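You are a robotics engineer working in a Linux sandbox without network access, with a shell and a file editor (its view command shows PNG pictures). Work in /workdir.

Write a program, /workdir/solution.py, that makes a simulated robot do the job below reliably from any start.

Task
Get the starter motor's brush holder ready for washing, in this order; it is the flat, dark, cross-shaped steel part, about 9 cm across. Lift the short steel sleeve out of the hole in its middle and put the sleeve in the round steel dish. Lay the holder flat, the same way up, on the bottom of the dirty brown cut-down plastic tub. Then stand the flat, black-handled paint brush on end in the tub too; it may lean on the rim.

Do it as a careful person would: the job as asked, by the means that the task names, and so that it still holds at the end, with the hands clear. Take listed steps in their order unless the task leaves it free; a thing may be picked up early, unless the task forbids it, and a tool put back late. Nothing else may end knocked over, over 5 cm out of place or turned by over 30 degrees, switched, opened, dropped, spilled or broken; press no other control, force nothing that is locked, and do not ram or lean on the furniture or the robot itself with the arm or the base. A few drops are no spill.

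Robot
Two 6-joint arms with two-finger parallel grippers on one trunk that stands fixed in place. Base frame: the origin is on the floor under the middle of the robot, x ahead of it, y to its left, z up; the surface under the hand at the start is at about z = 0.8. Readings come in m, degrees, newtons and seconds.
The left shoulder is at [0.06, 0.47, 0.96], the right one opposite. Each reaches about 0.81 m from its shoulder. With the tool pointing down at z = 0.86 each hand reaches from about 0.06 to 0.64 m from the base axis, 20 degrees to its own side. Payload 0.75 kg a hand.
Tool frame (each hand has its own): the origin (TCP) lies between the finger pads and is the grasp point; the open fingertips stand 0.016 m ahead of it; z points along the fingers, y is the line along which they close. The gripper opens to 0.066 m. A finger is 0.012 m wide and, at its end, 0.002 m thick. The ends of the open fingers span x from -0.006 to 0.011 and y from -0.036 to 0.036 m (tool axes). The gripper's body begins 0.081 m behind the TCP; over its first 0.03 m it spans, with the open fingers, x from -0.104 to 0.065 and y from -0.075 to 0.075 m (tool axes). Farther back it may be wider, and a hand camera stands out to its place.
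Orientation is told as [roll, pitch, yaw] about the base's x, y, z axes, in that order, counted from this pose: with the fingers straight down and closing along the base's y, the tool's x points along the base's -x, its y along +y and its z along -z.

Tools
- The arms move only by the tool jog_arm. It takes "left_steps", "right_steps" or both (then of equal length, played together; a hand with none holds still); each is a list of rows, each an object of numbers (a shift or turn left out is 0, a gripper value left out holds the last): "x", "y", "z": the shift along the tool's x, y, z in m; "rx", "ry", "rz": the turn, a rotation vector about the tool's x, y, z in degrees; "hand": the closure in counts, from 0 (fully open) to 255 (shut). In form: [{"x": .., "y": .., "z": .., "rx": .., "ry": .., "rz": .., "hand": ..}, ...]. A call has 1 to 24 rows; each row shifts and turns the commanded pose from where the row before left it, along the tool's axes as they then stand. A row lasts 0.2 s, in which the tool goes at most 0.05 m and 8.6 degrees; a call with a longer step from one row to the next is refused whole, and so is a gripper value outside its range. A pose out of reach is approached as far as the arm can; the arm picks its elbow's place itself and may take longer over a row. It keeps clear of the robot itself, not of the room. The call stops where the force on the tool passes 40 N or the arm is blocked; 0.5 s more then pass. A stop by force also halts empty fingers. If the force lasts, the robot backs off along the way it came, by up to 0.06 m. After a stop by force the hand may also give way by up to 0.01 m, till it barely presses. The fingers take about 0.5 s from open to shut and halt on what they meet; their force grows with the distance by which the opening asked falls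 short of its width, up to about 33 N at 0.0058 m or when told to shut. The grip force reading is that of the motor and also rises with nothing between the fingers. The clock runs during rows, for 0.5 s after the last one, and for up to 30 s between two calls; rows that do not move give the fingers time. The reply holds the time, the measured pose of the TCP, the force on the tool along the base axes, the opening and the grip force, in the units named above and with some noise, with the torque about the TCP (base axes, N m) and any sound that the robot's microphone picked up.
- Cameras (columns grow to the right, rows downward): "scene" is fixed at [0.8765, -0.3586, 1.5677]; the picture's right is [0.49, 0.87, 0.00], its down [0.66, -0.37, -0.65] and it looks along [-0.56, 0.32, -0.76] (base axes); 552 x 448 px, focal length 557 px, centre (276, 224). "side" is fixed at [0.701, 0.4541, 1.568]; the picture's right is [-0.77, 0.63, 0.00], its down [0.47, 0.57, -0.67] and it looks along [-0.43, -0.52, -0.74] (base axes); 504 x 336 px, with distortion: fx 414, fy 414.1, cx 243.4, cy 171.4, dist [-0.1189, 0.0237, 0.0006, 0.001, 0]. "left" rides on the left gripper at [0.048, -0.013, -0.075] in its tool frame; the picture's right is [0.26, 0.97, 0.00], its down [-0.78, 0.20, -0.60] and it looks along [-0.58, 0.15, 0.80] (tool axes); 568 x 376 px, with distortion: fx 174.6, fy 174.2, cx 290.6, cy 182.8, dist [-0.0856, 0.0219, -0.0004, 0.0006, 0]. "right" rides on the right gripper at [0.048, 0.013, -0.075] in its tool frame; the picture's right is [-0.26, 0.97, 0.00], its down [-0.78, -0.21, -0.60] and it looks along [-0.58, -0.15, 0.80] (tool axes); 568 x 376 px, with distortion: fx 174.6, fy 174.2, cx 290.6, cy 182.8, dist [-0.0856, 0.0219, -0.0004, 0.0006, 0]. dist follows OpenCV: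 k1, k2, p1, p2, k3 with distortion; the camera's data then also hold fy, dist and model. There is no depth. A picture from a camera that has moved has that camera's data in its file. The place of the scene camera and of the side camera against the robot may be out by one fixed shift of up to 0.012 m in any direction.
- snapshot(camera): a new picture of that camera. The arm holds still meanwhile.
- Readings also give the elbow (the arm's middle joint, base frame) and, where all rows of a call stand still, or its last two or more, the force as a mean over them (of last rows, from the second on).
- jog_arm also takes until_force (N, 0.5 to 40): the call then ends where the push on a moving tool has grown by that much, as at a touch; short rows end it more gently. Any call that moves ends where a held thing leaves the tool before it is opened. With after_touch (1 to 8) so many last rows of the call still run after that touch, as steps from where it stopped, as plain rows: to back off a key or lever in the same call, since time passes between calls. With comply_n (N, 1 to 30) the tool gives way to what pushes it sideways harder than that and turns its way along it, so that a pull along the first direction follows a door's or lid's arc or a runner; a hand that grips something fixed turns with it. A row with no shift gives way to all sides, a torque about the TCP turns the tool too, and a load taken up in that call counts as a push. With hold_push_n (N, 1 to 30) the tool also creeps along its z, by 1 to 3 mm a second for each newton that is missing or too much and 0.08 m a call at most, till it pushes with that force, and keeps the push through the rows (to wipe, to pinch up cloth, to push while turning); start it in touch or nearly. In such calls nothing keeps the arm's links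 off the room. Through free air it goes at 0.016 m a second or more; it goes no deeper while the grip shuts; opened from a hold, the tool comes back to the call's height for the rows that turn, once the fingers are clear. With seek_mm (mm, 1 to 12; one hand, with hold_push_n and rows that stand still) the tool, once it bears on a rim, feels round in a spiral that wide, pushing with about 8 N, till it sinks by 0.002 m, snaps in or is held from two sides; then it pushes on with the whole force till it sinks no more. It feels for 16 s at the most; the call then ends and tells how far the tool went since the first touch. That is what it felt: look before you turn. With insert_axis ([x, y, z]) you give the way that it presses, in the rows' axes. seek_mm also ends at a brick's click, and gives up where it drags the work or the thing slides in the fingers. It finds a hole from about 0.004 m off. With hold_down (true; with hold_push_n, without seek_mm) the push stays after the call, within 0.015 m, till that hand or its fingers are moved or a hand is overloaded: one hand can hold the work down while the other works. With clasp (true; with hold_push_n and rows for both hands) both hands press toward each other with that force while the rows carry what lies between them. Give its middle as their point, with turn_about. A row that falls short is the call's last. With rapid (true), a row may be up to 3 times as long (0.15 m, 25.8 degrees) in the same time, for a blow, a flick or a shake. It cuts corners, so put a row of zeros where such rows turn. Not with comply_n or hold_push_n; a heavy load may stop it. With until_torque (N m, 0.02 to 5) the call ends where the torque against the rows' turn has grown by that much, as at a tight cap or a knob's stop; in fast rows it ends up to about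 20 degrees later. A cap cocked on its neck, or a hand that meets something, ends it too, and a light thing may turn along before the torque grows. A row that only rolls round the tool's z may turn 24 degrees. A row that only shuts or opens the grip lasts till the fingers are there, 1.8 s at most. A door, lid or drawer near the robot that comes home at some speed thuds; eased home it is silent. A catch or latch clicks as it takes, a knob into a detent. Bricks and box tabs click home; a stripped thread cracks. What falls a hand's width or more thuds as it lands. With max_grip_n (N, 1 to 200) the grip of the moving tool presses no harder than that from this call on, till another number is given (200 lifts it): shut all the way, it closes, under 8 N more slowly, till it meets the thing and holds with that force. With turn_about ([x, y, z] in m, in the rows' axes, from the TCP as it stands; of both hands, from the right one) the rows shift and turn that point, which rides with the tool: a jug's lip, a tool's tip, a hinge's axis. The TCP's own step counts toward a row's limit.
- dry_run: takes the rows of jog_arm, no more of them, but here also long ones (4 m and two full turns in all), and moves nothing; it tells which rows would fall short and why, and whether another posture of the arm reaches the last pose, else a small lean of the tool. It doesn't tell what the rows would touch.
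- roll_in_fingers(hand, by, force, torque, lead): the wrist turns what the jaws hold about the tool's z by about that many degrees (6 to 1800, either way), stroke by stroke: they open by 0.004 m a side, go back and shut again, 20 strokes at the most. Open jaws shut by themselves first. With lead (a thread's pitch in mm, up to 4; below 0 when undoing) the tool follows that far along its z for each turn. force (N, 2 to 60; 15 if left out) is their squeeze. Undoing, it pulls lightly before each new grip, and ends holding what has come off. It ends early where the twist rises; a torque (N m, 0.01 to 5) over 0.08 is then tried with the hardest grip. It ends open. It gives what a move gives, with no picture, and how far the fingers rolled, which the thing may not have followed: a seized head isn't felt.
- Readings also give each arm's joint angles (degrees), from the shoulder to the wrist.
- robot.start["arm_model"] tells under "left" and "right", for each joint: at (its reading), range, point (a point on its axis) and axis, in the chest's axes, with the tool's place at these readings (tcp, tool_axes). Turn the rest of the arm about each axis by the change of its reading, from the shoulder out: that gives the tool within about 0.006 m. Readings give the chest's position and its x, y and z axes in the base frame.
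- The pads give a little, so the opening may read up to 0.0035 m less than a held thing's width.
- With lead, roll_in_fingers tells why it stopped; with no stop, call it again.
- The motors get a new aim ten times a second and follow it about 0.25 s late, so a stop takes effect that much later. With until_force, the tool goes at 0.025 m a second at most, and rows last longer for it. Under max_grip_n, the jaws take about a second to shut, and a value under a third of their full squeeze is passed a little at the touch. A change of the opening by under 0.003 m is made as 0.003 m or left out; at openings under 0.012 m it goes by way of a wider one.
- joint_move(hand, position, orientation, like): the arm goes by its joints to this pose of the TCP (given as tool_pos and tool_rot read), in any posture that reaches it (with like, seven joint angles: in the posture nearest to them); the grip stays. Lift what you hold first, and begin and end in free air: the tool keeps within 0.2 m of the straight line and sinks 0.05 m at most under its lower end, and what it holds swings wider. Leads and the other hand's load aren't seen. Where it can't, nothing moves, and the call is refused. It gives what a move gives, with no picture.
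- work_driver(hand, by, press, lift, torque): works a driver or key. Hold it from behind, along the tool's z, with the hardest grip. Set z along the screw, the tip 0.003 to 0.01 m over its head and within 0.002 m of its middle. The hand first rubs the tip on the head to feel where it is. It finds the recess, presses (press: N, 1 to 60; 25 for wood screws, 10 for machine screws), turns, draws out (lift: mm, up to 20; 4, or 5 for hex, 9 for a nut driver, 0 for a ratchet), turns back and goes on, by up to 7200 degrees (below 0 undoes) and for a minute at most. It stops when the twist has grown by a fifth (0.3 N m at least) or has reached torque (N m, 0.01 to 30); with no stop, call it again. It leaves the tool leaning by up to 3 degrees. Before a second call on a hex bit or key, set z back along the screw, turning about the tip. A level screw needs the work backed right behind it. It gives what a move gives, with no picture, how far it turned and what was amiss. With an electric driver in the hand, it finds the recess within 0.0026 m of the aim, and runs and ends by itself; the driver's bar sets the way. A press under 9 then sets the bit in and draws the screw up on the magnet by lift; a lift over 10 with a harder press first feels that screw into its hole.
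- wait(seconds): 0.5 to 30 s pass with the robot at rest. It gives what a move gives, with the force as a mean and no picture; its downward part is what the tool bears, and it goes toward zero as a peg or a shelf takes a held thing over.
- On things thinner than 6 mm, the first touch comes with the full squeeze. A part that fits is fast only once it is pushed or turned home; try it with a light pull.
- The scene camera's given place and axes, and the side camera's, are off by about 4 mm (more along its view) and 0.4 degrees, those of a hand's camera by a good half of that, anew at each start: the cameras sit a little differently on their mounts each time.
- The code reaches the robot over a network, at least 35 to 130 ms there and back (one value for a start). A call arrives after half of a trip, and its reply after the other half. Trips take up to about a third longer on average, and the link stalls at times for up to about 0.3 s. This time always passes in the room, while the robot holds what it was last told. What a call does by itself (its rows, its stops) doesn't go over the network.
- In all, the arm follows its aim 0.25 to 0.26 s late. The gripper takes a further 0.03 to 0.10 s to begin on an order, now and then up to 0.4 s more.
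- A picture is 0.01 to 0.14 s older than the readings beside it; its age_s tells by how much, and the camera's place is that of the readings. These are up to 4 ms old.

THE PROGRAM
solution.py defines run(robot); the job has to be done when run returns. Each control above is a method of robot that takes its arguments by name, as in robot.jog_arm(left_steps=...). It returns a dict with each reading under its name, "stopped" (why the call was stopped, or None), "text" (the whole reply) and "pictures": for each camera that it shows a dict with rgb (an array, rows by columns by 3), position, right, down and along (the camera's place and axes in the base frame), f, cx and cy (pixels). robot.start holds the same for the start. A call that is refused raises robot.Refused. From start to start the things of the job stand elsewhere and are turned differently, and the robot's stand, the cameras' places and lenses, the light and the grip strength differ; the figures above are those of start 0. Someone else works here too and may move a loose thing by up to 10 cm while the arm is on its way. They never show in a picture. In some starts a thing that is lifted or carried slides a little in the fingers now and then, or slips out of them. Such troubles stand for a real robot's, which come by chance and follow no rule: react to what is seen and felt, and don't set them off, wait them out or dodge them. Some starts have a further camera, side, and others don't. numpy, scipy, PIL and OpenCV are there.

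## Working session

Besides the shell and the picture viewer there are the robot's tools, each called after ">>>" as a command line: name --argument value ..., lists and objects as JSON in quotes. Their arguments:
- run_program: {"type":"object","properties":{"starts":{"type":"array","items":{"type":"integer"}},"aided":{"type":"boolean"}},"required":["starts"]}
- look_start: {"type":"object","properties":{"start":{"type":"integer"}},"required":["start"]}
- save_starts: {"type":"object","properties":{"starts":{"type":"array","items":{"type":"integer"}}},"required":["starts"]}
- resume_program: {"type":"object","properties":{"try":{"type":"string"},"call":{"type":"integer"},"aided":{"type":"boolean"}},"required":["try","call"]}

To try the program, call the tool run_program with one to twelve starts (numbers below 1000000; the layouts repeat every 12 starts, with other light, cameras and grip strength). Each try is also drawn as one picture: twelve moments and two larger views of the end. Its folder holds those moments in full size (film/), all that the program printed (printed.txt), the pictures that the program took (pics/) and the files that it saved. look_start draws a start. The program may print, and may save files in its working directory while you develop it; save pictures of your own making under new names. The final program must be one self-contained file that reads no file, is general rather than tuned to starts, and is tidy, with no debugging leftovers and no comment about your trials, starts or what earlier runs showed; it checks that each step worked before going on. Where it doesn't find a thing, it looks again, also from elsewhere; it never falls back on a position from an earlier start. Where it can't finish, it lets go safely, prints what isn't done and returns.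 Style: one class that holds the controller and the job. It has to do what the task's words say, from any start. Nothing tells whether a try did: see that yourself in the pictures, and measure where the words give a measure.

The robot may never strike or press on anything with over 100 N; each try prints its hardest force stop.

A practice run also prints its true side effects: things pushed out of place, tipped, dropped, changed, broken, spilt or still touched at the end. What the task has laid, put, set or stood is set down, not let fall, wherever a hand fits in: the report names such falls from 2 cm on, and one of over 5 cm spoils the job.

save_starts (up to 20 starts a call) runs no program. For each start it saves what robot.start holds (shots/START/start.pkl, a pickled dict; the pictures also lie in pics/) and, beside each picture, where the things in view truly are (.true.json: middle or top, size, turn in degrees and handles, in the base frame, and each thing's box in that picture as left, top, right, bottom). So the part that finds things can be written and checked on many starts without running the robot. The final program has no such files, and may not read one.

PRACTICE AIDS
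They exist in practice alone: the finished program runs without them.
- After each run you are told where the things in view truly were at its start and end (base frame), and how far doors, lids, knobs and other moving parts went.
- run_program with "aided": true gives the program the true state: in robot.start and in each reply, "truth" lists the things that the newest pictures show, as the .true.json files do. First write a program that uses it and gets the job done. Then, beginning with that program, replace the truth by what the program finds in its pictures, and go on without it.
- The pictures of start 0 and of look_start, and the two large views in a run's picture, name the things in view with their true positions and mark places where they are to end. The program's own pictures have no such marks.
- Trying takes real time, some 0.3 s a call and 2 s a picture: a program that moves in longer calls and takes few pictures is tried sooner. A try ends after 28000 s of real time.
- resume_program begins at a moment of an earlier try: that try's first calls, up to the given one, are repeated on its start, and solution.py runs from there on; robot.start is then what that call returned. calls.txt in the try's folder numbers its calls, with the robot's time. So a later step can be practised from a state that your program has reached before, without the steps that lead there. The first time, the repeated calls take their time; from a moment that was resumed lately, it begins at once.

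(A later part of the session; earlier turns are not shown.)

View /workdir/runs/046_start166/film.png

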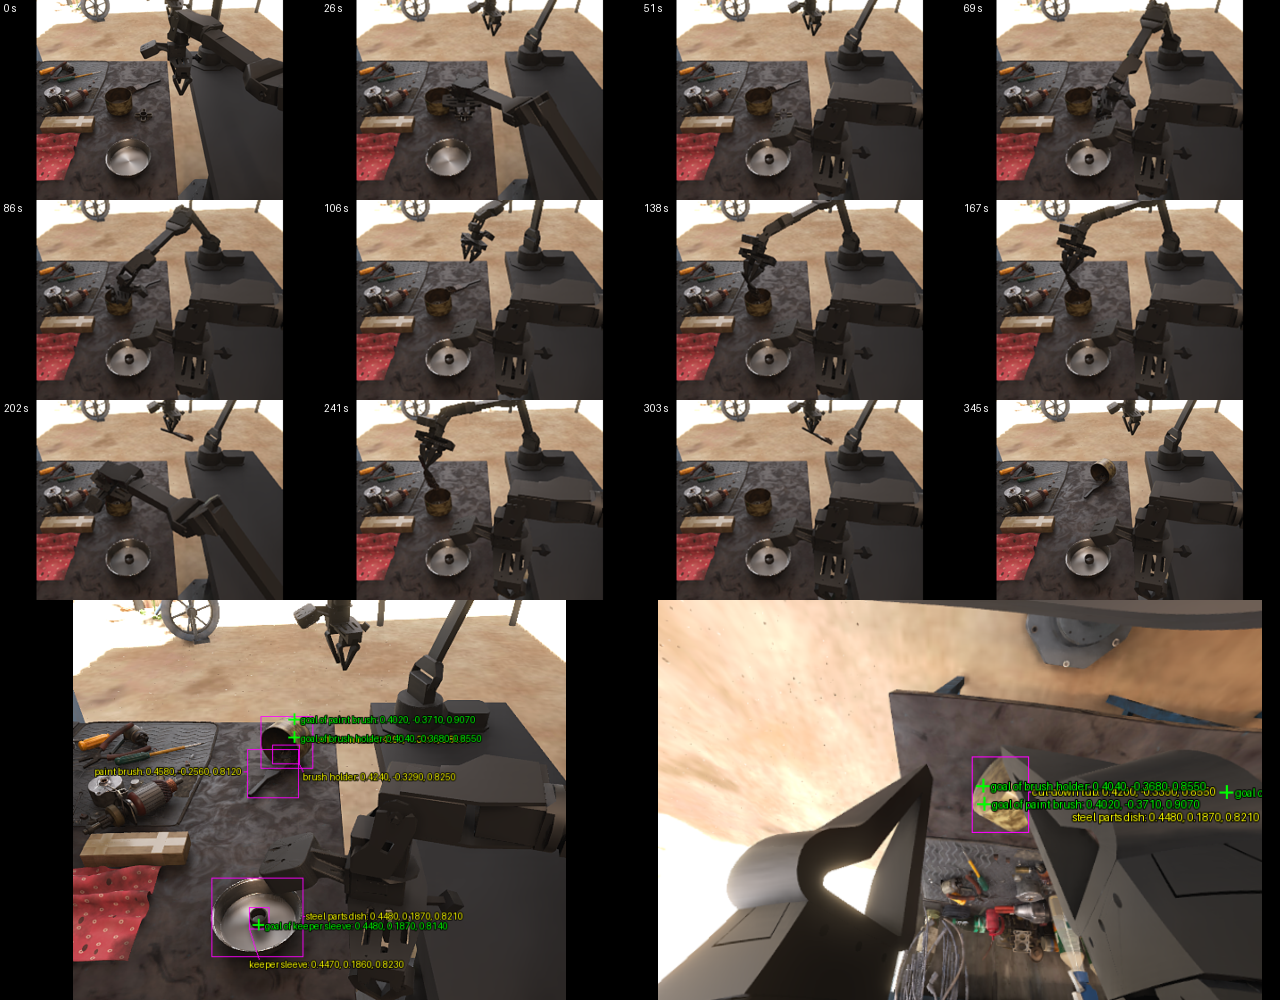

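```bash
cd /workdir; cat runs/046_start166/calls.txt | cut -c1-200 | sed -n 55,145p; ls runs/046_start166/pics | tail -70 | grep png | tr '\n' ' '; ls runs/046_start166/film
```

```text
55 111.9 s snapshot
56 114.7 s jog_arm
57 116.0 s jog_arm
58 118.6 s jog_arm
59 121.1 s jog_arm
60 123.3 s jog_arm
61 129.0 s jog_arm
62 131.2 s jog_arm
63 131.4 s snapshot
64 135.4 s jog_arm
65 138.2 s jog_arm
66 138.3 s snapshot
67 140.6 s jog_arm
68 144.2 s jog_arm
69 149.1 s jog_arm
70 149.2 s snapshot
71 154.1 s jog_arm
72 157.8 s jog_arm
73 157.9 s snapshot
74 161.9 s jog_arm
75 164.8 s jog_arm
76 164.9 s snapshot
77 167.1 s jog_arm
78 170.8 s jog_arm
79 175.6 s jog_arm
80 175.7 s snapshot
81 180.5 s jog_arm
82 184.2 s jog_arm
83 184.3 s snapshot
84 188.3 s jog_arm
85 191.1 s jog_arm
86 191.3 s snapshot
87 193.6 s jog_arm
88 197.3 s jog_arm
89 202.2 s jog_arm
90 202.3 s snapshot
91 207.1 s jog_arm
92 210.8 s jog_arm
93 210.9 s snapshot
94 214.9 s jog_arm
95 217.8 s jog_arm
96 217.9 s snapshot
97 220.1 s jog_arm
98 223.7 s jog_arm
99 228.6 s jog_arm
100 228.7 s snapshot
101 233.6 s jog_arm
102 237.3 s jog_arm
103 237.4 s snapshot
104 241.4 s jog_arm
105 244.2 s jog_arm
106 244.3 s snapshot
107 246.5 s jog_arm
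108 250.2 s jog_arm
109 255.2 s jog_arm
110 255.3 s snapshot
111 259.9 s jog_arm
112 263.6 s jog_arm
113 263.7 s snapshot
114 267.7 s jog_arm
115 270.6 s jog_arm
116 270.7 s snapshot
117 272.9 s jog_arm
118 276.5 s jog_arm
119 281.4 s jog_arm
120 281.5 s snapshot
121 286.4 s jog_arm
122 290.1 s jog_arm
123 290.2 s snapshot
124 293.9 s jog_arm
125 296.8 s jog_arm
126 296.9 s snapshot
127 299.1 s jog_arm
128 302.8 s jog_arm
129 307.6 s jog_arm
130 307.8 s snapshot
131 312.6 s jog_arm
132 316.2 s jog_arm
133 316.4 s snapshot
134 320.3 s jog_arm
135 323.2 s jog_arm
136 323.3 s snapshot
137 325.5 s jog_arm
138 326.7 s jog_arm
139 328.0 s jog_arm
140 331.5 s jog_arm
141 336.3 s jog_arm
142 337.6 s jog_arm
143 339.8 s jog_arm
144 341.4 s jog_arm
145 344.5 s jog_arm
019_left.png 022_left.png 028_left.png 034_right.png 036_right.png 039_right.png 048_right.png 050_right.png 062_right.png 067_right.png 069_right.png 072_right.png 082_right.png 086_right.png 091_left.png 095_right.png 098_right.png 103_left.png 107_right.png 111_right.png 116_left.png 119_right.png 123_right.png 128_left.png 131_right.png 135_right.png 140_left.png 143_right.png 147_right.png 151_left.png 155_right.png 158_right.png 163_left.png 166_right.png 170_right.png 00_0s.png
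01_26s.png
02_51s.png
03_69s.png
04_86s.png
05_106s.png
06_138s.png
07_167s.png
08_202s.png
09_241s.png
10_303s.png
11_345s.png
```

```bash
cd /workdir; cat src/00_head.py src/10_init.py src/20_arm.py
```

```text
"""Get a starter motor's brush holder ready for washing.

The sleeve goes from the holder into the steel dish, the holder into the tub, and the paint
brush is stood in the tub after it. Things are found by matching their edges: roughly in the
fixed cameras, then exactly in the camera of the hand that is about to touch them, which
cancels the error of that arm's readings. Poses are 4 x 4 matrices in the base frame, lengths
are in metres and angles in degrees. A hand's pose is that of the point between its finger tips.
"""
from collections import namedtuple
from itertools import chain, product
from types import SimpleNamespace

import cv2
import numpy as np
from scipy import ndimage
from scipy.spatial import distance
from scipy.spatial.transform import Rotation

TABLE = 0.8
BENCH = (0.20, 0.72, -0.52, 0.46)       # x and y range in which things are looked for
SIDE = {"left": -1, "right": 1}
JOINTS = [0, 1, 3, 4, 5, 6]             # the readings that belong to real joints
TIPS = np.array([0.0035, 0.0, 0.016])   # the finger tips in the tool frame
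OPEN = 0.066
STRETCH = 0.599                         # the farthest that a wrist is taken from its shoulder
BEARABLE = 1.6                          # the most strain that a plan may have
DETOUR = 4.0                            # the strain that is worth setting a thing down to take it anew
HOPELESS = 14.0                         # the strain from which nothing is tried
SURE, LIKELY = 1.35, 1.1                # the quality of a fit that finds a thing, and that follows it
LEANING = 20                            # from this slope on, a thing does not lie flat
STEEPEST = 35                           # the most that the brush may lean
ATTEMPTS = 8
# How far friction and weight leave each joint from its aim, when its angle grows and when it shrinks,
# and how much that changes for each metre that the wrist is held out.
LAG = np.array([[-0.2, -1.15, -0.45, -0.1, -0.1, -0.3], [0.0, -0.4, 0.3, 0.3, 0.4, 0.1]])
SAG = np.array([[0, 1.45, 0, 0, 0, 0], [0, 4.6, 0, 0, 0, 0]])

SLEEVE = SimpleNamespace(radius=0.015, wall=0.0026, height=0.018)
HOLDER = SimpleNamespace(outer=0.0368, half=0.0086, wall=0.0016, height=0.0128, plate=0.033, hole=0.0155)
TUB = SimpleNamespace(radius=0.0555, height=0.074, floor=0.004, floor_radius=0.051)
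DISH = SimpleNamespace(radius=0.0745, height=0.042, floor=0.0138, floor_radius=0.0626)
CUPS = {"tub": TUB, "dish": DISH}
BRUSH = SimpleNamespace(length=0.197, width=0.042, thickness=0.013)
FOOT_LIMIT = np.sqrt(TUB.floor_radius ** 2 - BRUSH.width ** 2 / 4)    # how far out the brush fits on the tub's floor
RIM_LIMIT = 0.0495                      # and how far out at its rim
GRIP_OUT = 0.045                        # and how far out its grip is when it leans well
YAWS = {"sleeve": [0], "holder": range(-45, 45, 5), "upturned holder": range(-45, 45, 5),
        "tub": [0], "dish": [0], "brush": range(0, 360, 3)}


def shift(x=0.0, y=0.0, z=0.0):
    pose = np.eye(4)
    pose[:3, 3] = x, y, z
    return pose


def turn(axes, *angles):
    """Turns about the named axes, each about the axis as the turns before left it."""
    pose = np.eye(4)
    pose[:3, :3] = Rotation.from_euler(axes.upper(), np.squeeze(angles), degrees=True).as_matrix()
    return pose


def nudge(step):
    """The pose for a shift and a rotation vector."""
    pose = shift(*step[:3])
    pose[:3, :3] = Rotation.from_rotvec(step[3:], degrees=True).as_matrix()
    return pose


def between(first, second):
    """The shift and rotation vector from one pose to another, in the first one's axes."""
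    change = np.linalg.inv(first) @ second
    return np.r_[change[:3, 3], Rotation.from_matrix(change[:3, :3]).as_rotvec(degrees=True)]


def apply(pose, points):
    return np.asarray(points) @ pose[:3, :3].T + pose[:3, 3]


def bearing(vector):
    return np.degrees(np.arctan2(vector[1], vector[0]))


def wrap(angle):
    return (angle + 180) % 360 - 180


def slope(pose):
    """How far a pose's z axis is from upright."""
    return np.degrees(np.arccos(np.clip(pose[2, 2], -1, 1)))


def level(pose, height=0.0):
    """The pose made upright, at a height over the table."""
    return shift(*pose[:2, 3], TABLE + height) @ turn("z", bearing(pose[:2, 0]))


def apart(first, second):
    """The level distance between two poses."""
    return np.hypot(*(first[:2, 3] - second[:2, 3]))


def pointing(tilt, roll=0):
    """A hand that points down, with its fingers swung toward +x by tilt and rolled about themselves."""
    return turn("yz", 180 - tilt, roll)


def standing(out, height, lean, face=0):
    """The brush with its foot in the tub, so far out along x and up from the floor, leaning toward +x."""
    return shift(out, 0, TUB.floor + height) @ turn("yzy", lean, face, 90) @ np.linalg.inv(FOOT)


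def grid(xs, ys, zs):
    return np.stack(np.meshgrid(xs, ys, zs), -1).reshape(-1, 3)


def line(start, end, count, width=0.0):
    """Samples of an edge, as rows of point, direction and width (above 0 for a bright strip)."""
    start, end = np.array(start, float), np.array(end, float)
    along = (end - start) / np.linalg.norm(end - start)
    return np.array([np.r_[point, along, width] for point in np.linspace(start, end, count)])


def ring(radius, height, count, width=0.0):
    angles = np.linspace(0, 2 * np.pi, count, endpoint=False)
    return np.array([[radius * np.cos(a), radius * np.sin(a), height, -np.sin(a), np.cos(a), 0, width]
                     for a in angles])


def placed(pose, edges):
    return np.c_[apply(pose, edges[:, :3]), edges[:, 3:6] @ pose[:3, :3].T, edges[:, 6]]


# The end of the bristles, seen from the brush.
FOOT = shift(BRUSH.length / 2, 0, BRUSH.thickness / 2)

# The upturned holder on the end of one arm, so far past upright that it tips over onto its plate.
TIPPING = shift(-HOLDER.outer) @ turn("y", 110) @ shift(-HOLDER.outer, 0, -HOLDER.height)

# Points that enclose each thing.
OUTLINES = {
    "sleeve": grid((-0.015, 0.015), (-0.015, 0.015), (0, SLEEVE.height)),
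    "holder": grid((-0.037, 0, 0.037), (-0.037, 0, 0.037), 0),
    "upturned holder": grid((-0.037, 0, 0.037), (-0.037, 0, 0.037), (0, HOLDER.height)),
    "brush": grid(np.linspace(-0.0985, 0.0985, 12), (-0.021, 0.021), 0.0065),
    "tub": ring(TUB.radius, TUB.height, 16)[:, :3],
    "dish": ring(DISH.radius, DISH.height, 16)[:, :3],
}


# A step puts the thing name into the cup goal: by one of its grasps, along one of its ways, which place follows.
# It is checked from an outlook (height of the point looked at, elevation, distance) by find and is_right.
Step = namedtuple("Step", "name goal grasps ways place outlook find is_right")


class Setback(Exception):
    """An attempt at a step went wrong, and another may be made."""


class WashJob:
    """Controls both arms and does the job."""

    def __init__(self, robot):
        self.robot = robot
        self.reading = robot.start
        self.shapes = self.make_shapes()
        self.arms = {name: self.make_arm(name) for name in SIDE}
        self.cameras = list(robot.start["pictures"])
        self.places = {}        # the pose in which each thing was last seen
        self.lost = {"dish", "tub", "holder", "brush"}      # the things that have to be looked for
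        self.bench = []         # points at which things were seen to lie on the bench
        self.load = None        # what a hand holds, and how
        self.inside = {}        # the pose of each thing that was seen in a cup, seen from that cup

    # ---------------------------------------------------------------- arms

    def call(self, control, **arguments):
        try:
            return control(**arguments)
        except self.robot.Refused as refusal:
            raise Setback(f"a call was refused: {refusal}") from refusal

    def make_arm(self, name):
        """An arm's measures and limits, the aim of its joints and the mount of its camera."""
        start = self.robot.start
        model = start["arm_model"][name]
        shoulder, elbow, wrist = (np.array(model["point"][i]) for i in (1, 3, 5))
        upper = np.linalg.norm(elbow - shoulder)
        arm = SimpleNamespace(
            name=name, side=SIDE[name], shoulder=shoulder + start["chest position"], upper=upper,
            crank=np.degrees(np.arccos((elbow - shoulder)[2] / upper)) - model["at"][1],
            fore=np.linalg.norm(wrist - elbow),
            to_tips=TIPS + [0, 0, np.linalg.norm(model["tcp"] - wrist)],
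            limits=np.array(model["range"])[JOINTS], lag=LAG.copy(), parked=False)
        arm.aim = self.joints(arm)
        arm.given_mount = np.linalg.inv(self.hand(arm)) @ self.camera_pose(start["pictures"][name])
        arm.mount = arm.given_mount.copy()
        arm.points = self.hand_points(arm)
        return arm

    def hand(self, arm):
        """The hand's pose as it is read."""
        roll, pitch, yaw = self.reading[f"{arm.name}_tool_rot"]
        return shift(*self.reading[f"{arm.name}_tool_pos"]) @ turn("zyx", yaw, pitch, roll) \
            @ turn("y", 180) @ shift(*TIPS)

    def joints(self, arm):
        return np.array(self.reading[f"{arm.name}_joint angles"], float)[JOINTS]

    def width(self, arm):
        return self.reading[f"{arm.name}_width"]

    @staticmethod
    def forward(arm, q):
        """The hand pose for these joint angles."""
        waist = shift(*arm.shoulder) @ turn("z", arm.side * q[0])
        elbow = waist @ turn("y", q[1] + arm.crank) @ shift(z=arm.upper) @ turn("y", q[2] - arm.crank)
        return elbow @ shift(z=arm.fore) @ turn("zyz", arm.side * q[3], q[4], arm.side * q[5]) \
            @ shift(*arm.to_tips)

    @staticmethod
    def inverse(arm, pose):
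        """The joint angles for a hand pose, elbow up; beyond its reach the arm is stretched."""
        wrist = apply(pose, -arm.to_tips) - arm.shoulder
        cosine = (wrist @ wrist - arm.upper ** 2 - arm.fore ** 2) / (2 * arm.upper * arm.fore)
        bend = np.arccos(np.clip(cosine, -1, 1))
        upper = np.arctan2(np.hypot(*wrist[:2]), wrist[2]) \
            - np.arctan2(arm.fore * np.sin(bend), arm.upper + arm.fore * np.cos(bend))
        upper, bend = np.degrees([upper, bend])
        rest = turn("zy", bearing(wrist), upper + bend).T @ pose
        return np.array([arm.side * bearing(wrist), upper - arm.crank, bend + arm.crank,
                         arm.side * bearing(rest[:2, 2]), slope(rest),
                         arm.side * bearing([-rest[2, 0], rest[2, 1]])])

    @staticmethod
    def stretch(arm, pose):
        """How far the wrist is from the shoulder at a hand pose."""
        return np.linalg.norm(apply(pose, -arm.to_tips) - arm.shoulder)

    def within_reach(self, arm, pose):
        """The pose, leaned about the finger tips as far as the arm needs to get there."""
        for _ in range(50):
            if self.stretch(arm, pose) <= STRETCH:
                break
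            axis = np.cross(arm.to_tips, apply(np.linalg.inv(pose), arm.shoulder))
            pose = pose @ nudge(np.r_[0, 0, 0, -0.5 * axis / np.linalg.norm(axis)])
        return pose

    def drive(self, arm, path, opening=None, touching=False, **options):
        """Lead the joints along a path, each aimed ahead by what its friction holds it back."""
        before = self.joints(arm)
        path = np.unwrap(np.vstack([before, path]), period=360, axis=0)
        path = np.clip(path, arm.limits[:, 0] + 1, arm.limits[:, 1] - 1)
        way, aims = np.zeros(6), []
        for index in range(1, len(path)):
            ahead = path[min(index + 1, len(path) - 1)] - path[index - 1]
            way = np.where(np.abs(ahead) > 0.06, np.sign(ahead), way)
            wrist = apply(self.forward(arm, path[index]), -arm.to_tips) - arm.shoulder
            lags = arm.lag + SAG * np.hypot(*wrist[:2])
            lag = lags.mean(0) + way * (lags[0] - lags[1]) / 2
            aims += [path[index] - lag] if aims else [before - lag, path[index] - lag]
        self.send(arm, aims + aims[-1:], opening, **options)
        if not touching and arm.aim[2] > 40:        # a nearly straight arm tells little about its friction
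            after = self.joints(arm)
            moved = ((after - before) * way > 0.15) & (np.abs(after - path[-1]) < 2)
            arm.lag += 0.3 * (after - arm.aim - lags) * (moved & (way == [[1], [-1]]))
            arm.lag = np.clip(arm.lag, LAG - 0.8, LAG + 0.8)

    def send(self, arm, aims, opening=None, **options):
        """Turn joint aims into rows of jog_arm and play them."""
        rows, last = [], self.forward(arm, arm.aim) @ shift(*-TIPS)
        for aim in aims:
            goal = self.forward(arm, aim) @ shift(*-TIPS)
            step = between(last, goal)
            count = int(max(np.linalg.norm(step[:3]) / 0.048, np.linalg.norm(step[3:]) / 8.4)) + 1
            for left in range(count, 0, -1):
                step = between(last, goal) / left
                rows.append(dict(zip(("x", "y", "z", "rx", "ry", "rz"), map(float, step))))
                last = last @ nudge(step)
        if opening is not None:
            rows[0]["hand"] = float(np.clip(255 * (1 - opening / OPEN), 0, 255))
        arm.aim, arm.parked = np.array(aims[-1]), False
        for first in range(0, len(rows), 24):
            self.reading = self.call(self.robot.jog_arm, **{f"{arm.name}_steps": rows[first:first + 24]}, **options)
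            if self.reading["stopped"]:
                arm.aim = self.joints(arm)
                raise Setback(f"the {arm.name} arm was stopped: {self.reading['stopped']}")

    def fingers(self, arm, opening, **options):
        """Stop pressing on whatever the hand touches, then move the fingers."""
        self.drive(arm, [self.joints(arm)], touching=True)
        self.send(arm, [arm.aim] * 7, opening, **options)

    def straight(self, arm, goal, pace=0.02, **options):
        """Move the hand along a straight line, by pace in each row."""
        start = self.forward(arm, self.joints(arm))
        step = between(start, self.within_reach(arm, goal))
        count = int(max(np.linalg.norm(step[:3]) / pace, np.linalg.norm(step[3:]) / 5)) + 1
        path = [self.inverse(arm, start @ nudge(step * k / count)) for k in range(1, count + 1)]
        self.drive(arm, path, **options)

    def swing(self, arm, goal, pace=0.03, **options):
        """Move the hand with all joints turning evenly, raised wherever it would pass too low."""
        start, end = self.joints(arm), self.inverse(arm, self.within_reach(arm, goal))
        poses = [self.forward(arm, q) for q in np.linspace(start, end, 7)]
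        steps = np.array([between(a, b) for a, b in zip(poses, poses[1:])])
        count = int(6 * max(np.linalg.norm(steps[:, :3], axis=1).max() / pace,
                            np.linalg.norm(steps[:, 3:], axis=1).max() / 7.5)) + 1
        path = np.linspace(start, end, count + 1)
        for q in path[:-1]:
            for _ in range(40):
                if self.headroom(arm, self.forward(arm, q)) >= 0:
                    break
                q[1] -= 0.4
        self.drive(arm, path, **options)

    def rise(self, arm):
        """Lift the hand straight up till it is free to swing."""
        for _ in range(3):
            hand = self.hand(arm)
            lack = -self.headroom(arm, hand)
            if lack > 0.003:
                self.straight(arm, shift(z=lack + 0.004) @ hand, pace=0.01, touching=True)

    def park(self, arm):
        """Take a hand out of the way of the other one and of the fixed cameras."""
        if not arm.parked:
            self.swing(arm, shift(0.28, -0.40 * arm.side, 1.03) @ turn("z", 15 * arm.side) @ pointing(0), pace=0.04)
            arm.parked = True

    def bring(self, arm, goal, **options):
        """Swing one hand to a pose, with the other one out of its way."""
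        for other in self.arms.values():
            if other is not arm:
                self.park(other)
        self.swing(arm, goal, **options)
```

```bash
cd /workdir; cat src/40_plan.py src/50_find.py
```

```text
    # ---------------------------------------------------------------- planning

    def hand_points(self, arm):
        """Points on the half open fingers, on their rail and on the two camera housings."""
        sections = [self.finger_corners(0.04, s) for s in (-1, 1)]
        fingers = [np.linspace(corners[:-1], corners[1:], 5).reshape(-1, 3) for corners in sections]
        plates = [grid(np.linspace(*xs, 6), np.linspace(*ys, count), -back) for xs, ys, count, back in (
            ((-0.0335, 0.0205), (-0.075, 0.075), 16, 0.092),
            ((0.0385, 0.0605), (0.002 * arm.side, 0.024 * arm.side), 3, 0.088),
            ((-0.1135, -0.0535), (-0.023, 0.023), 6, 0.124))]
        return np.vstack(fingers + plates)

    def cups(self):
        return [(self.places[name], cup) for name, cup in CUPS.items() if name in self.places]

    def resting(self, name):
        """A thing's pose, made level unless it leans."""
        place = self.places[name]
        return place if slope(place) > LEANING else level(place)

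    def headroom(self, arm, pose):
        """How far a hand and its load are over the least height at which they may travel."""
        points = arm.points
        if self.load and self.load.arm is arm:
            points = np.vstack([points, apply(self.load.pose, OUTLINES[self.load.name])])
        points = apply(pose, points)
        ground = np.full(len(points), 0.04)
        for place, cup in self.cups():
            beside = np.hypot(*(points - place[:3, 3])[:, :2].T) - cup.radius - 0.035
            if cup is TUB:
                beside = np.minimum(beside, place[0, 3] + cup.radius - points[:, 0])    # unknown things lie behind it
            ground = np.maximum(ground, cup.height + 0.024 - np.maximum(beside, 0))
        if "brush" in self.places and not self.load:
            tip = apply(self.places["brush"], (-BRUSH.length / 2, 0, 0))
            beside = np.hypot(*(points - tip)[:, :2].T) - 0.04
            ground = np.maximum(ground, tip[2] - TABLE + 0.024 - 3 * np.maximum(beside, 0))
        return (points[:, 2] - TABLE - ground).min()

    def clearance(self, arm, pose):
        """The least distance of a hand from the walls of the tub and the dish, and of its body from the table."""
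        points = apply(pose, arm.points) - [0, 0, TABLE]
        gaps = [points[arm.points[:, 2] < -0.08, 2].min()]
        for place, cup in self.cups():
            beside = np.hypot(*(points - place[:3, 3])[:, :2].T) - cup.radius
            gaps.append(np.hypot(beside, np.maximum(points[:, 2] - cup.height, 0)).min())
        return min(gaps)

    def strain(self, arm, poses, tight=False):
        """How hard a series of hand poses is: near 0 if easy, and over 1 if it asks too much of the
        arm's reach or joints or, unless it is meant to be tight, leaves too little room. Turning
        the joints far counts too, as that changes the error of their readings."""
        joints = np.array([self.inverse(arm, pose) for pose in poses])
        slack = np.minimum(joints - arm.limits[:, 0], arm.limits[:, 1] - joints)[:, [0, 1, 3, 4, 5]].min()
        room = 1 if tight else min(self.clearance(arm, pose) for pose in poses)
        parts = [(max(self.stretch(arm, pose) for pose in poses) - 0.53) / (STRETCH + 0.004 - 0.53),
                 (30 - slack) / 24, (30 - joints[:, 4].min()) / 22, (0.025 - room) / 0.02]
        return (np.maximum(parts, 0) ** 4).sum() + (np.ptp(joints, axis=0).max() / 120) ** 2

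    def best_way(self, arm, step, grasp):
        """The easiest way to put a thing in its place from this grasp, and its strain."""
        goal = level(self.places[step.goal])

        def cost(bother, way):
            poses = [goal @ pose @ grasp.pose for pose in way]
            twist = self.inverse(arm, poses[0])[5] - self.joints(arm)[5] if self.load else 0
            return bother + self.strain(arm, poses, tight=step.name == "holder") + (twist / 400) ** 2

        return min(((cost(bother, way), way) for bother, way in step.ways(grasp)),
                   key=lambda option: option[0], default=(np.inf, None))

    def prospects(self, step):
        """Each arm and grasp, with how much harder it makes the placing than the best of them."""
        options = [(arm, grasp, self.best_way(arm, step, grasp)[0])
                   for arm in self.arms.values() for grasp in step.grasps()]
        least = min(strain for _, _, strain in options)
        if least > HOPELESS:
            raise Setback(f"neither hand can get at the {step.goal}")
        return [(arm, grasp, strain - least) for arm, grasp, strain in options]

    def best_grasp(self, place, prospects):
        """The cost, arm, side of the thing and grasp that suit both pick and place, or else the pick."""
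        options = []
        for arm, grasp, onward in prospects:
            for side in grasp.sides:
                strain = self.strain(arm, [place @ turn("z", side) @ pose for pose in grasp.stages + [grasp.pose]])
                cost = strain + grasp.bother + min(onward, DETOUR) + DETOUR * (strain > BEARABLE)
                options.append((cost, arm, side, grasp))
        return min(options, key=lambda option: option[0])

    def free_spots(self, name):
        """Poses between the places where things were seen to lie, each with a cost for being crowded."""
        others = np.vstack([apply(place, OUTLINES[other]) for other, place in self.places.items() if other != name])
        points = {tuple(np.round((share * first + (1 - share) * second) / 0.03) * 0.03)
                  for first in self.bench for second in self.bench for share in (0.25, 0.5)}
        spots = [shift(*point, TABLE) @ turn("z", yaw) for point in sorted(points) for yaw in range(0, 360, 30)]
        rooms = [distance.cdist(apply(spot, OUTLINES[name])[:, :2], others[:, :2]).min() for spot in spots]
        return [((max(0.06 - room, 0) / 0.015) ** 2, spot) for room, spot in zip(rooms, spots) if room > 0.03]

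    def lookouts(self, point, elevation, span):
        """The free arms' poses from which their cameras have a point in plain view, easiest first,
        each with the bearing of the camera from the point."""
        options = []
        for arm in self.arms.values():
            if self.load and self.load.arm is arm:
                continue
            for azimuth in range(0, 360, 30):
                for roll in range(0, 360, 45):
                    pose = shift(*point) @ turn("zy", azimuth, -90 - elevation) @ shift(z=-span) \
                        @ turn("zx", roll, -18) @ np.linalg.inv(arm.mount)
                    strain = self.strain(arm, [pose])
                    if strain < 1 and self.headroom(arm, pose) > 0:
                        travel = np.abs(self.inverse(arm, pose) - self.joints(arm)).max()
                        options.append((strain + travel / 100 + arm.parked, arm, azimuth, pose))
        return [option[1:] for option in sorted(options, key=lambda option: option[0])]

    # ---------------------------------------------------------------- finding things

    def find(self, view, name, plane, reach, yaws, cell, heights=(0,), keep=1, cover=0.7):
        """Fits of a shape around a pose, best first; their quality runs from 0 to 2."""
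        area = reach if np.ndim(reach) else (-reach, reach, -reach, reach)
        tilt = 0.3 if view.hand is None or name == "brush" else 3      # the brush's outline hides its tilt
        sigma = [0.02, 0.02, 0.004 if view.hand is None else 0.008, tilt, tilt, 10]
        edges, fits = self.shapes[name], []
        for height in heights:
            for score, start in self.search(view, edges, plane @ shift(z=height), area, yaws, cell, keep, cover):
                twists = (0, -4, 4) if name == "brush" else (0,)
                pose, share = max((self.refine(view, edges, start @ turn("z", twist), sigma, cover=cover)
                                   for twist in twists), key=lambda fit: fit[1])
                fits.append(SimpleNamespace(pose=pose, quality=score + share))
        return sorted(fits, key=lambda fit: -fit.quality)

    def outside_cups(self, name, fits):
        others = [(place, cup) for place, cup in self.cups() if place is not self.places.get(name)]
        return [fit for fit in fits if all(apart(fit.pose, place) > cup.radius for place, cup in others)]

    def glances(self, point, elevation, span, count):
        """Hand cameras' views of a point, each from another side."""
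        taken = []
        for arm, azimuth, pose in self.lookouts(point, elevation, span):
            if len(taken) < count and all(abs(wrap(azimuth - other)) > 50 for other in taken):
                taken.append(azimuth)
                self.bring(arm, pose, opening=OPEN)
                yield self.look(arm.name)

    def accept(self, name, fits, least):
        """Take the best fit for a thing's place if it is good enough, else count the thing as lost."""
        best = max(fits, key=lambda fit: fit.quality, default=None)
        if not best or best.quality < least:
            self.lost.add(name)
            return False
        self.places[name] = best.pose
        self.lost.discard(name)
        return True

    def survey(self, views, name):
        """Look for a thing all over the bench in these views, and tell if it was found.
        The empty holder may have fallen and lie upside down."""
        fits = [fit for view in views
                for fit in self.find(view, name, shift(z=TABLE), BENCH, YAWS[name], 0.002, keep=4)]
        if not self.accept(name, self.outside_cups(name, fits), SURE):
            return name == "holder" and "sleeve" in self.inside and self.survey(views, "upturned holder")
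        self.places[name] = level(self.places[name])
        self.bench.append(self.places[name][:2, 3])
        return True

    def locate(self, name):
        """Find a thing if it is lost: near its last place, in all cameras, then from all over the bench."""
        def seen_around(point, count):
            return any(self.survey([view], name) for view in self.glances((*point, TABLE), 70, 0.26, count))

        if name not in self.lost or name in self.places and seen_around(self.places[name][:2, 3], 1):
            return
        for arm in self.arms.values():
            self.park(arm)
        if self.survey([self.look(camera) for camera in self.cameras], name):
            return
        if not any(seen_around((np.mean(BENCH[:2]), y), 2) for y in np.linspace(*BENCH[2:], 6)[1:-1]):
            raise Setback(f"the {name} was not found")

    def find_near(self, view, name, guess, heights):
        """Fits of a thing close to a guess, in what a held thing leaves free of a view."""
        if self.load:
            self.hide(view, apply(view.hand @ self.load.pose, OUTLINES[self.load.name]))
        yaws = [0] if len(YAWS[name]) == 1 else range(-12, 13, 3)
        cover = np.clip(0.9 * self.shown(view, apply(guess, self.shapes[name][:, :3])).mean(), 0.3, 0.7)
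        return self.find(view, name, guess, 0.03, yaws, 0.0012, heights, cover=cover)

    def sight(self, view, name):
        """Measure a thing's pose with a hand's camera, and tell if it was anywhere near its last place."""
        guess = self.places[name]
        heights = (-0.016, -0.008, 0, 0.008, 0.016) if name == "tub" else (-0.006, 0, 0.006)
        fits = self.find_near(view, name, guess, heights)
        if not fits or fits[0].quality < SURE:
            fits += self.outside_cups(name, self.find(view, name, guess, 0.14, YAWS[name], 0.0018, keep=3))
        return self.accept(name, fits, LIKELY)

    def track(self, arm, name):
        """Look at a thing that a hand closes in on; it is a setback if it has gone or moved far."""
        guess = self.places[name]
        if not self.sight(self.look(arm.name), name):
            raise Setback(f"the {name} is not where it was")
        step = between(guess, self.places[name])
        if np.hypot(*step[:2]) > 0.04 or abs(step[5]) > 20:
            raise Setback(f"the {name} has been moved")

    def hide_wall(self, view, place, cup):
        """Mask what a cup's near wall hides."""
        rim, foot = (apply(place, ring(cup.radius, z, 32)[:, :3]) for z in (cup.height, 0))
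        free = view.free.copy()
        self.hide(view, rim)
        mouth = free - view.free
        self.hide(view, np.vstack([rim, foot]))
        view.free |= mouth

    def find_lying(self, view, name, place, cup):
        """Fits of a thing on a cup's floor."""
        floor = place @ shift(z=cup.floor)
        return [fit for fit in self.find(view, name, floor, cup.floor_radius, YAWS[name], 0.0012, keep=3)
                if apart(fit.pose, floor) < cup.floor_radius - 0.01]

    def find_standing(self, view, name, place, cup):
        """Fits of the brush as it may lean on the tub's rim, with its foot on the floor or on the holder."""
        edges, area, starts = self.shapes[name], (-0.005, 0.005, -0.014, 0.014), []
        stances = [(0, lean) for lean in (8, 15, 26, 40, 52)] + [(HOLDER.height, lean) for lean in (30, 42, 50, 57)]
        for azimuth, (height, lean), face in product(range(0, 360, 15), stances, (0, 180)):
            out = RIM_LIMIT - BRUSH.thickness / 2 - (cup.height - cup.floor - height) * np.tan(np.radians(lean))
            pose = place @ turn("z", azimuth) @ standing(out, height, lean, face)
            eye = apply(np.linalg.inv(pose), view.pose[:3, 3])
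            if eye[2] > 0.45 * np.linalg.norm(eye):
                starts += self.search(view, edges, pose, area, range(-12, 13, 3), 0.0015, keep=1, cover=0.6)
        fits = [self.refine(view, edges, start, [0.002, 0.006, 0.002, 5, 4, 5], cover=0.6)
                for _, start in sorted(starts, key=lambda start: -start[0])[:12]]
        flip = shift(z=BRUSH.thickness) @ turn("x", 180)        # both faces are alike; the upper one is the top
        return [SimpleNamespace(pose=pose @ flip if pose[2, 2] < 0 else pose, quality=score + share)
                for pose, share in fits
                for score, _ in self.search(view, edges, pose, (-0.001, 0.001) * 2, [0], 0.001, keep=1, cover=0.6)]
```

```bash
cd /workdir; cat src/30_vision.py; cat dev/build.sh; ls dev
```

```text
    # ---------------------------------------------------------------- vision

    @staticmethod
    def make_shapes():
        """The edges of each thing; its origin lies in the middle of what it stands on."""
        side, end, top = HOLDER.half - HOLDER.wall / 2, HOLDER.outer - HOLDER.wall / 2, HOLDER.height
        box = np.vstack([line((0.018, y, top), (end - 0.002, y, top), 8, HOLDER.wall) for y in (-side, side)]
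                        + [line((end, 0.002 - side, top), (end, side - 0.002, top), 6, HOLDER.wall)])
        plate = ring(HOLDER.plate, top, 48)
        underside = [ring(HOLDER.hole, top, 36), plate[np.abs(plate[:, :2]).min(1) > HOLDER.half + 0.002]]
        tab = np.vstack([line((HOLDER.plate, y, top), (end, y, top), 2) for y in (-HOLDER.half, HOLDER.half)]
                        + [line((HOLDER.outer, -0.006, top), (HOLDER.outer, 0.006, top), 4)])
        outline = [((-0.098, 0.0058), (-0.089, 0.007), 3), ((-0.084, 0.0073), (-0.028, 0.0058), 14),
                   ((-0.024, 0.0069), (0, 0.0185), 8), ((0.005, 0.0197), (0.012, 0.02), 3),
                   ((0.017, 0.021), (0.0515, 0.021), 10)]
        brush = [line((a[0], s * a[1], 0.011), (b[0], s * b[1], 0.011), count)
                 for a, b, count in outline for s in (-1, 1)]
        brush += [line((x, -half, 0.011), (x, half, 0.011), count)
                  for x, half, count in ((-0.0998, 0.003, 3), (0.0151, 0.018, 10), (0.0535, 0.018, 6))]
        return {
            "holder": np.vstack([placed(turn("z", angle), box) for angle in (0, 90, 180, 270)]),
            "upturned holder": np.vstack(underside + [placed(turn("z", angle), tab) for angle in (0, 90, 180, 270)]),
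            "sleeve": ring(SLEEVE.radius - SLEEVE.wall / 2, SLEEVE.height, 36, SLEEVE.wall),
            "tub": ring(TUB.radius, TUB.height, 90, 0.0016),
            "dish": np.vstack([ring(DISH.radius, DISH.height, 70), ring(DISH.floor_radius, DISH.floor, 50)]),
            "brush": np.vstack(brush),
        }

    @staticmethod
    def finger_edges(opening):
        """The edges of both fingers that their own camera sees."""
        edges = []
        for s in (-1, 1):
            def inner(x, lean, back):
                return x + lean * back, s * (opening / 2 + 0.1033 * back), -back

            def outer(back):
                return 0.0048 + 0.205 * back, s * (opening / 2 + 0.0024 + 0.429 * back), -back

            edges += [line(inner(-0.005, -0.363, 0.003), inner(-0.005, -0.363, 0.06), 20),
                      line(inner(-0.003, 0, 0), inner(0.003, 0, 0), 5),
                      line(inner(0.005, 0.193, 0.008), inner(0.005, 0.193, 0.045), 12),
                      line(outer(0.003), outer(0.036), 14),
                      line(inner(0.0052, -0.367, 0.026), inner(0.0052, -0.367, 0.057), 10),
                      line(inner(-0.0047, 0.195, 0.026), inner(-0.0047, 0.195, 0.047), 10)]
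        return np.vstack(edges)

    @staticmethod
    def finger_corners(opening, s):
        """Sections of one finger from its tip to its root, four corners each."""
        sections = ((0, -0.005, 0.005, 0.0024), (0.05, -0.0235, 0.015, 0.024), (0.058, -0.026, 0.0235, 0.027),
                    (0.064, -0.028, 0.026, 0.028), (0.072, -0.029, 0.024, 0.028), (0.09, -0.023, 0.019, 0.028))
        return np.array([[(x, s * (opening / 2 + y), -back) for x in (rear, front) for y in (0.1033 * back, thick)]
                         for back, rear, front, thick in sections])

    @staticmethod
    def camera_pose(picture):
        pose = shift(*picture["position"])
        axes = np.array([picture[key] for key in ("right", "down", "along")], float).T
        pose[:3, :3] = Rotation.from_matrix(axes).as_matrix()
        return pose

    def make_view(self, camera, picture):
        """A picture with its camera's pose and lens, and a mask of what the fingers leave free."""
        rgb = np.asarray(picture["rgb"], np.float32)
        view = SimpleNamespace(
            pose=self.camera_pose(picture), image=np.sqrt(rgb + 4), free=np.ones(rgb.shape[:2], np.uint8),
            focal=np.array([picture["f"], picture.get("fy", picture["f"])]),
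            centre=np.array([picture["cx"], picture["cy"]]) - 0.5,
            lens=np.array(picture.get("dist", np.zeros(5)), float), hand=None)
        if camera in SIDE:
            arm = self.arms[camera]
            view.hand = view.pose @ np.linalg.inv(arm.given_mount)
            view.pose = view.hand @ arm.mount
            for s in (-1, 1):
                corners = self.finger_corners(self.width(arm), s)
                for near, far in zip(corners, corners[1:]):
                    self.hide(view, apply(view.hand, np.linspace(near, far, 6).reshape(-1, 3)))
            view.free[-len(rgb) // 4:] = 0
        view.free[[0, -1]] = view.free[:, [0, -1]] = 0
        view.free = cv2.erode(view.free, np.ones((5, 5), np.uint8))
        return view

    def hide(self, view, points):
        """Mask what lies behind the hull of these points."""
        pixels, ahead = self.project(view, points)
        if ahead.sum() > 2:
            cv2.fillConvexPoly(view.free, cv2.convexHull(pixels[ahead].round().astype(np.int32)), 0)

    def look(self, camera):
        return self.make_view(camera, self.call(self.robot.snapshot, camera=camera)["pictures"][camera])

    @staticmethod
    def project(view, points):
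        """The pixels of points, and which of the points lie within the lens's field."""
        local = (points - view.pose[:3, 3]) @ view.pose[:3, :3]
        ahead = local[..., 2] > np.hypot(local[..., 0], local[..., 1]) / 3
        x, y = (np.where(ahead, local[..., i] / np.maximum(local[..., 2], 1e-6), 3) for i in (0, 1))
        k1, k2, p1, p2, k3 = view.lens
        r = x * x + y * y
        gain = 1 + r * (k1 + r * (k2 + r * k3))
        bent = np.stack([x * gain + 2 * p1 * x * y + p2 * (r + 2 * x * x),
                         y * gain + 2 * p2 * x * y + p1 * (r + 2 * y * y)], -1)
        return bent * view.focal + view.centre, ahead

    @staticmethod
    def sample(image, pixels, method=cv2.INTER_LINEAR):
        pixels = pixels.astype(np.float32)
        return cv2.remap(image, pixels[..., 0], pixels[..., 1], method)

    def shown(self, view, points):
        """Which points lie in the unmasked part of a view."""
        pixels, ahead = self.project(view, points)
        return ahead & (self.sample(view.free, pixels[None], cv2.INTER_NEAREST)[0] > 0)

    def grain(self, view, cells):
        """How the picture's edges run at each of a grid of points: the cosine and the sine of twice
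        their direction, which fade where there is no clear edge, and whether the point is seen."""
        pixels, ahead = self.project(view, cells)
        free = cv2.erode(self.sample(view.free, pixels, cv2.INTER_NEAREST) * ahead, np.ones((3, 3), np.uint8))
        if not free[:, 1:].any():
            return np.zeros((3, *free.shape), np.float32)
        zoom = np.median(np.linalg.norm(np.diff(pixels, axis=1), axis=-1)[free[:, 1:] > 0])
        flat = self.sample(cv2.GaussianBlur(view.image, (0, 0), max(0.5, 0.5 * zoom)), pixels)
        gx, gy = cv2.Scharr(flat, -1, 1, 0), cv2.Scharr(flat, -1, 0, 1)
        xx, yy, xy = (cv2.GaussianBlur(part.sum(-1), (0, 0), 0.9) for part in (gx * gx, gy * gy, gx * gy))
        weight = free / (xx + yy + 3 * np.median((xx + yy)[free > 0]) + 1e-6)
        return np.stack([(yy - xx) * weight, -2 * xy * weight, free]).astype(np.float32)

    def search(self, view, edges, plane, area, yaws, cell, keep=3, cover=0.7):
        """The poses on a plane at which a shape's edges run most like those in the picture.
        The score falls where less of the shape is seen than the share cover."""
        margin = int(np.hypot(edges[:, 0], edges[:, 1]).max() / cell) + 2
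        xs, ys = (np.arange(low - margin * cell, high + margin * cell, cell) for low, high in (area[:2], area[2:]))
        grains = {z: self.grain(view, apply(plane, np.stack(np.broadcast_arrays(xs[None], ys[:, None], z), -1)))
                  for z in set(edges[:, 2])}
        rows, columns = len(ys) - 2 * margin, len(xs) - 2 * margin
        best, best_yaw = np.zeros((rows, columns), np.float32), np.zeros((rows, columns))
        for yaw in yaws:
            total, count = np.zeros((2, rows, columns), np.float32)
            for (x, y, _, dx, dy, _, _), z in zip(placed(turn("z", yaw), edges), edges[:, 2]):
                row, column = margin + int(round(y / cell)), margin + int(round(x / cell))
                part = grains[z][:, row:row + rows, column:column + columns]
                total += part[0] * np.float32(dx * dx - dy * dy) + part[1] * np.float32(2 * dx * dy)
                count += part[2]
            score = total / np.maximum(count, cover * len(edges))
            best_yaw[score > best] = yaw
            best = np.maximum(best, score)
        peaks = np.argwhere((best == ndimage.maximum_filter(best, 9)) & (best > 0))
        peaks = sorted(map(tuple, peaks), key=lambda peak: -best[peak])[:keep]
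        return [(float(best[r, c]), plane @ shift(xs[margin + c], ys[margin + r]) @ turn("z", best_yaw[r, c]))
                for r, c in peaks]

    def match(self, view, edges, span):
        """For each edge sample: where it should be seen, its normal there, how far along that
        normal the picture's strongest such edge lies within span pixels, and its strength."""
        pixels = self.project(view, edges[:, :3])[0]
        along = self.project(view, edges[:, :3] + 1e-4 * edges[:, 3:6])[0] - pixels
        along /= np.linalg.norm(along, axis=1, keepdims=True) + 1e-12
        normal = along[:, ::-1] * [1, -1]
        thickness = view.focal[0] * edges[:, 6] / np.linalg.norm(edges[:, :3] - view.pose[:3, 3], axis=1)
        gap = np.where(edges[:, 6] > 0, np.maximum(1.6, 0.6 * thickness + 0.9), 0.8)[:, None]
        offsets = np.arange(-span, span + 0.01, 0.25)

        def profile(extra):
            points = pixels[:, None] + normal[:, None] * (offsets + extra)[..., None]
            return np.mean([self.sample(view.image, points + k * along[:, None], cv2.INTER_CUBIC)
                            for k in (-1.5, 0, 1.5)], axis=0)

        low, middle, high = profile(-gap), profile(0 * gap), profile(gap)
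        strip = (middle - (low + high) / 2 - 0.25 * np.abs(high - low)).mean(-1)
        step = np.sqrt(((high - low) ** 2).mean(-1))
        response = ndimage.gaussian_filter1d(np.where(edges[:, 6:] > 0, strip, step), 2, axis=1)
        index = (response * (1 - 0.4 * (offsets / span) ** 2)).argmax(1)
        return pixels, normal, offsets[index], response[np.arange(len(edges)), index]

    def refine(self, view, edges, pose, sigma, rest=None, cover=0.7):
        """Fit a shape's pose to a picture. sigma tells how far each of its six freedoms may
        plausibly lie from the pose rest. Gives the pose and the share of edges that were found."""
        rest = pose if rest is None else rest
        sigma = np.array(sigma, float)
        probes = np.diag([1e-4] * 3 + [0.05] * 3)
        for span in (4, 3, 2, 2, 1.5):
            seen = edges[self.shown(view, apply(pose, edges[:, :3]))]
            if len(seen) < 0.35 * cover * len(edges):
                return pose, 0.0
            pixels, normal, offset, strength = self.match(view, placed(pose, seen), span)
            slopes = np.array([((self.project(view, apply(pose @ nudge(probe), seen[:, :3]))[0] - pixels) * normal)
                               .sum(1) / probe.sum() for probe in probes]).T * sigma
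            trust = np.clip(strength / (np.median(strength) + 1e-6), 0.01, 1) * min(1, 40 / len(seen))
            away, step = between(rest, pose) / sigma, np.zeros(6)
            for scale in (span, span / 2, 0.6, 0.5, 0.5):
                weights = trust / (0.16 * (1 + ((offset - slopes @ step) / scale) ** 2))
                step = np.linalg.solve(slopes.T * weights @ slopes + np.eye(6), slopes.T * weights @ offset - away)
            pose = pose @ nudge(step * sigma)
        offset = self.match(view, placed(pose, seen), 4)[2]
        return pose, float((np.abs(offset) <= 1).sum() / max(len(seen), 0.85 * cover * len(edges)))

    def calibrate(self, arm, picture):
        """Find where the hand's camera sits from how it sees its own open fingers."""
        edges = self.finger_edges(self.width(arm))
        view = self.make_view(arm.name, picture)
        view.free[:] = 1
        starts = grid((-0.003, 0, 0.003), (-0.003, 0, 0.003), (-0.005, 0, 0.005))
        pose, share = max((self.refine(view, edges, view.hand @ shift(*start), [0.004] * 3 + [0.3] * 3, rest=view.hand)
                           for start in starts), key=lambda fit: fit[1])
        if share > 0.6:
            arm.mount = np.linalg.inv(pose) @ view.pose
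#!/bin/bash
# build.sh [dev [experiment file]]
cd /workdir; cat src/*.py > dev/core.py; if [ -n "$1" ]; then cat dev/core.py dev/dbg.py $2 > solution.py; else cp dev/core.py solution.py; fi
an1.py
an2.py
base.py
build.sh
clear.py
clear2.py
core.py
crop.py
dbg.py
e1.py
e10.py
e11.py
e12.py
e13.py
e14.py
e2.py
e3.py
e4.py
e5.py
e6.py
e7.py
e8.py
e9.py
fb.sh
fing.py
fitb.py
fitb2.py
fitf.py
fith.py
gr.sh
kin.py
lg.sh
lst.py
mnt.py
mont.py
probe.py
rv.py
scal.py
sm.sh
t_140.py
t_144.py
t_acr.py
t_cal.py
t_dr.py
t_drift.py
t_end.py
t_end2.py
t_foot.py
t_fz.py
t_hand.py
t_hand2.py
t_hand3.py
t_hand4.py
t_lag.py
t_lag2.py
t_lag3.py
t_lean.py
t_lean2.py
t_lie.py
t_over.py
t_pitch.py
t_plan.py
t_rel.py
t_scene.py
t_stand.py
t_steps.py
t_survey.py
t_top.py
t_track.py
t_up.py
ts1.py
ts2.py
vis.py
zm.py
```

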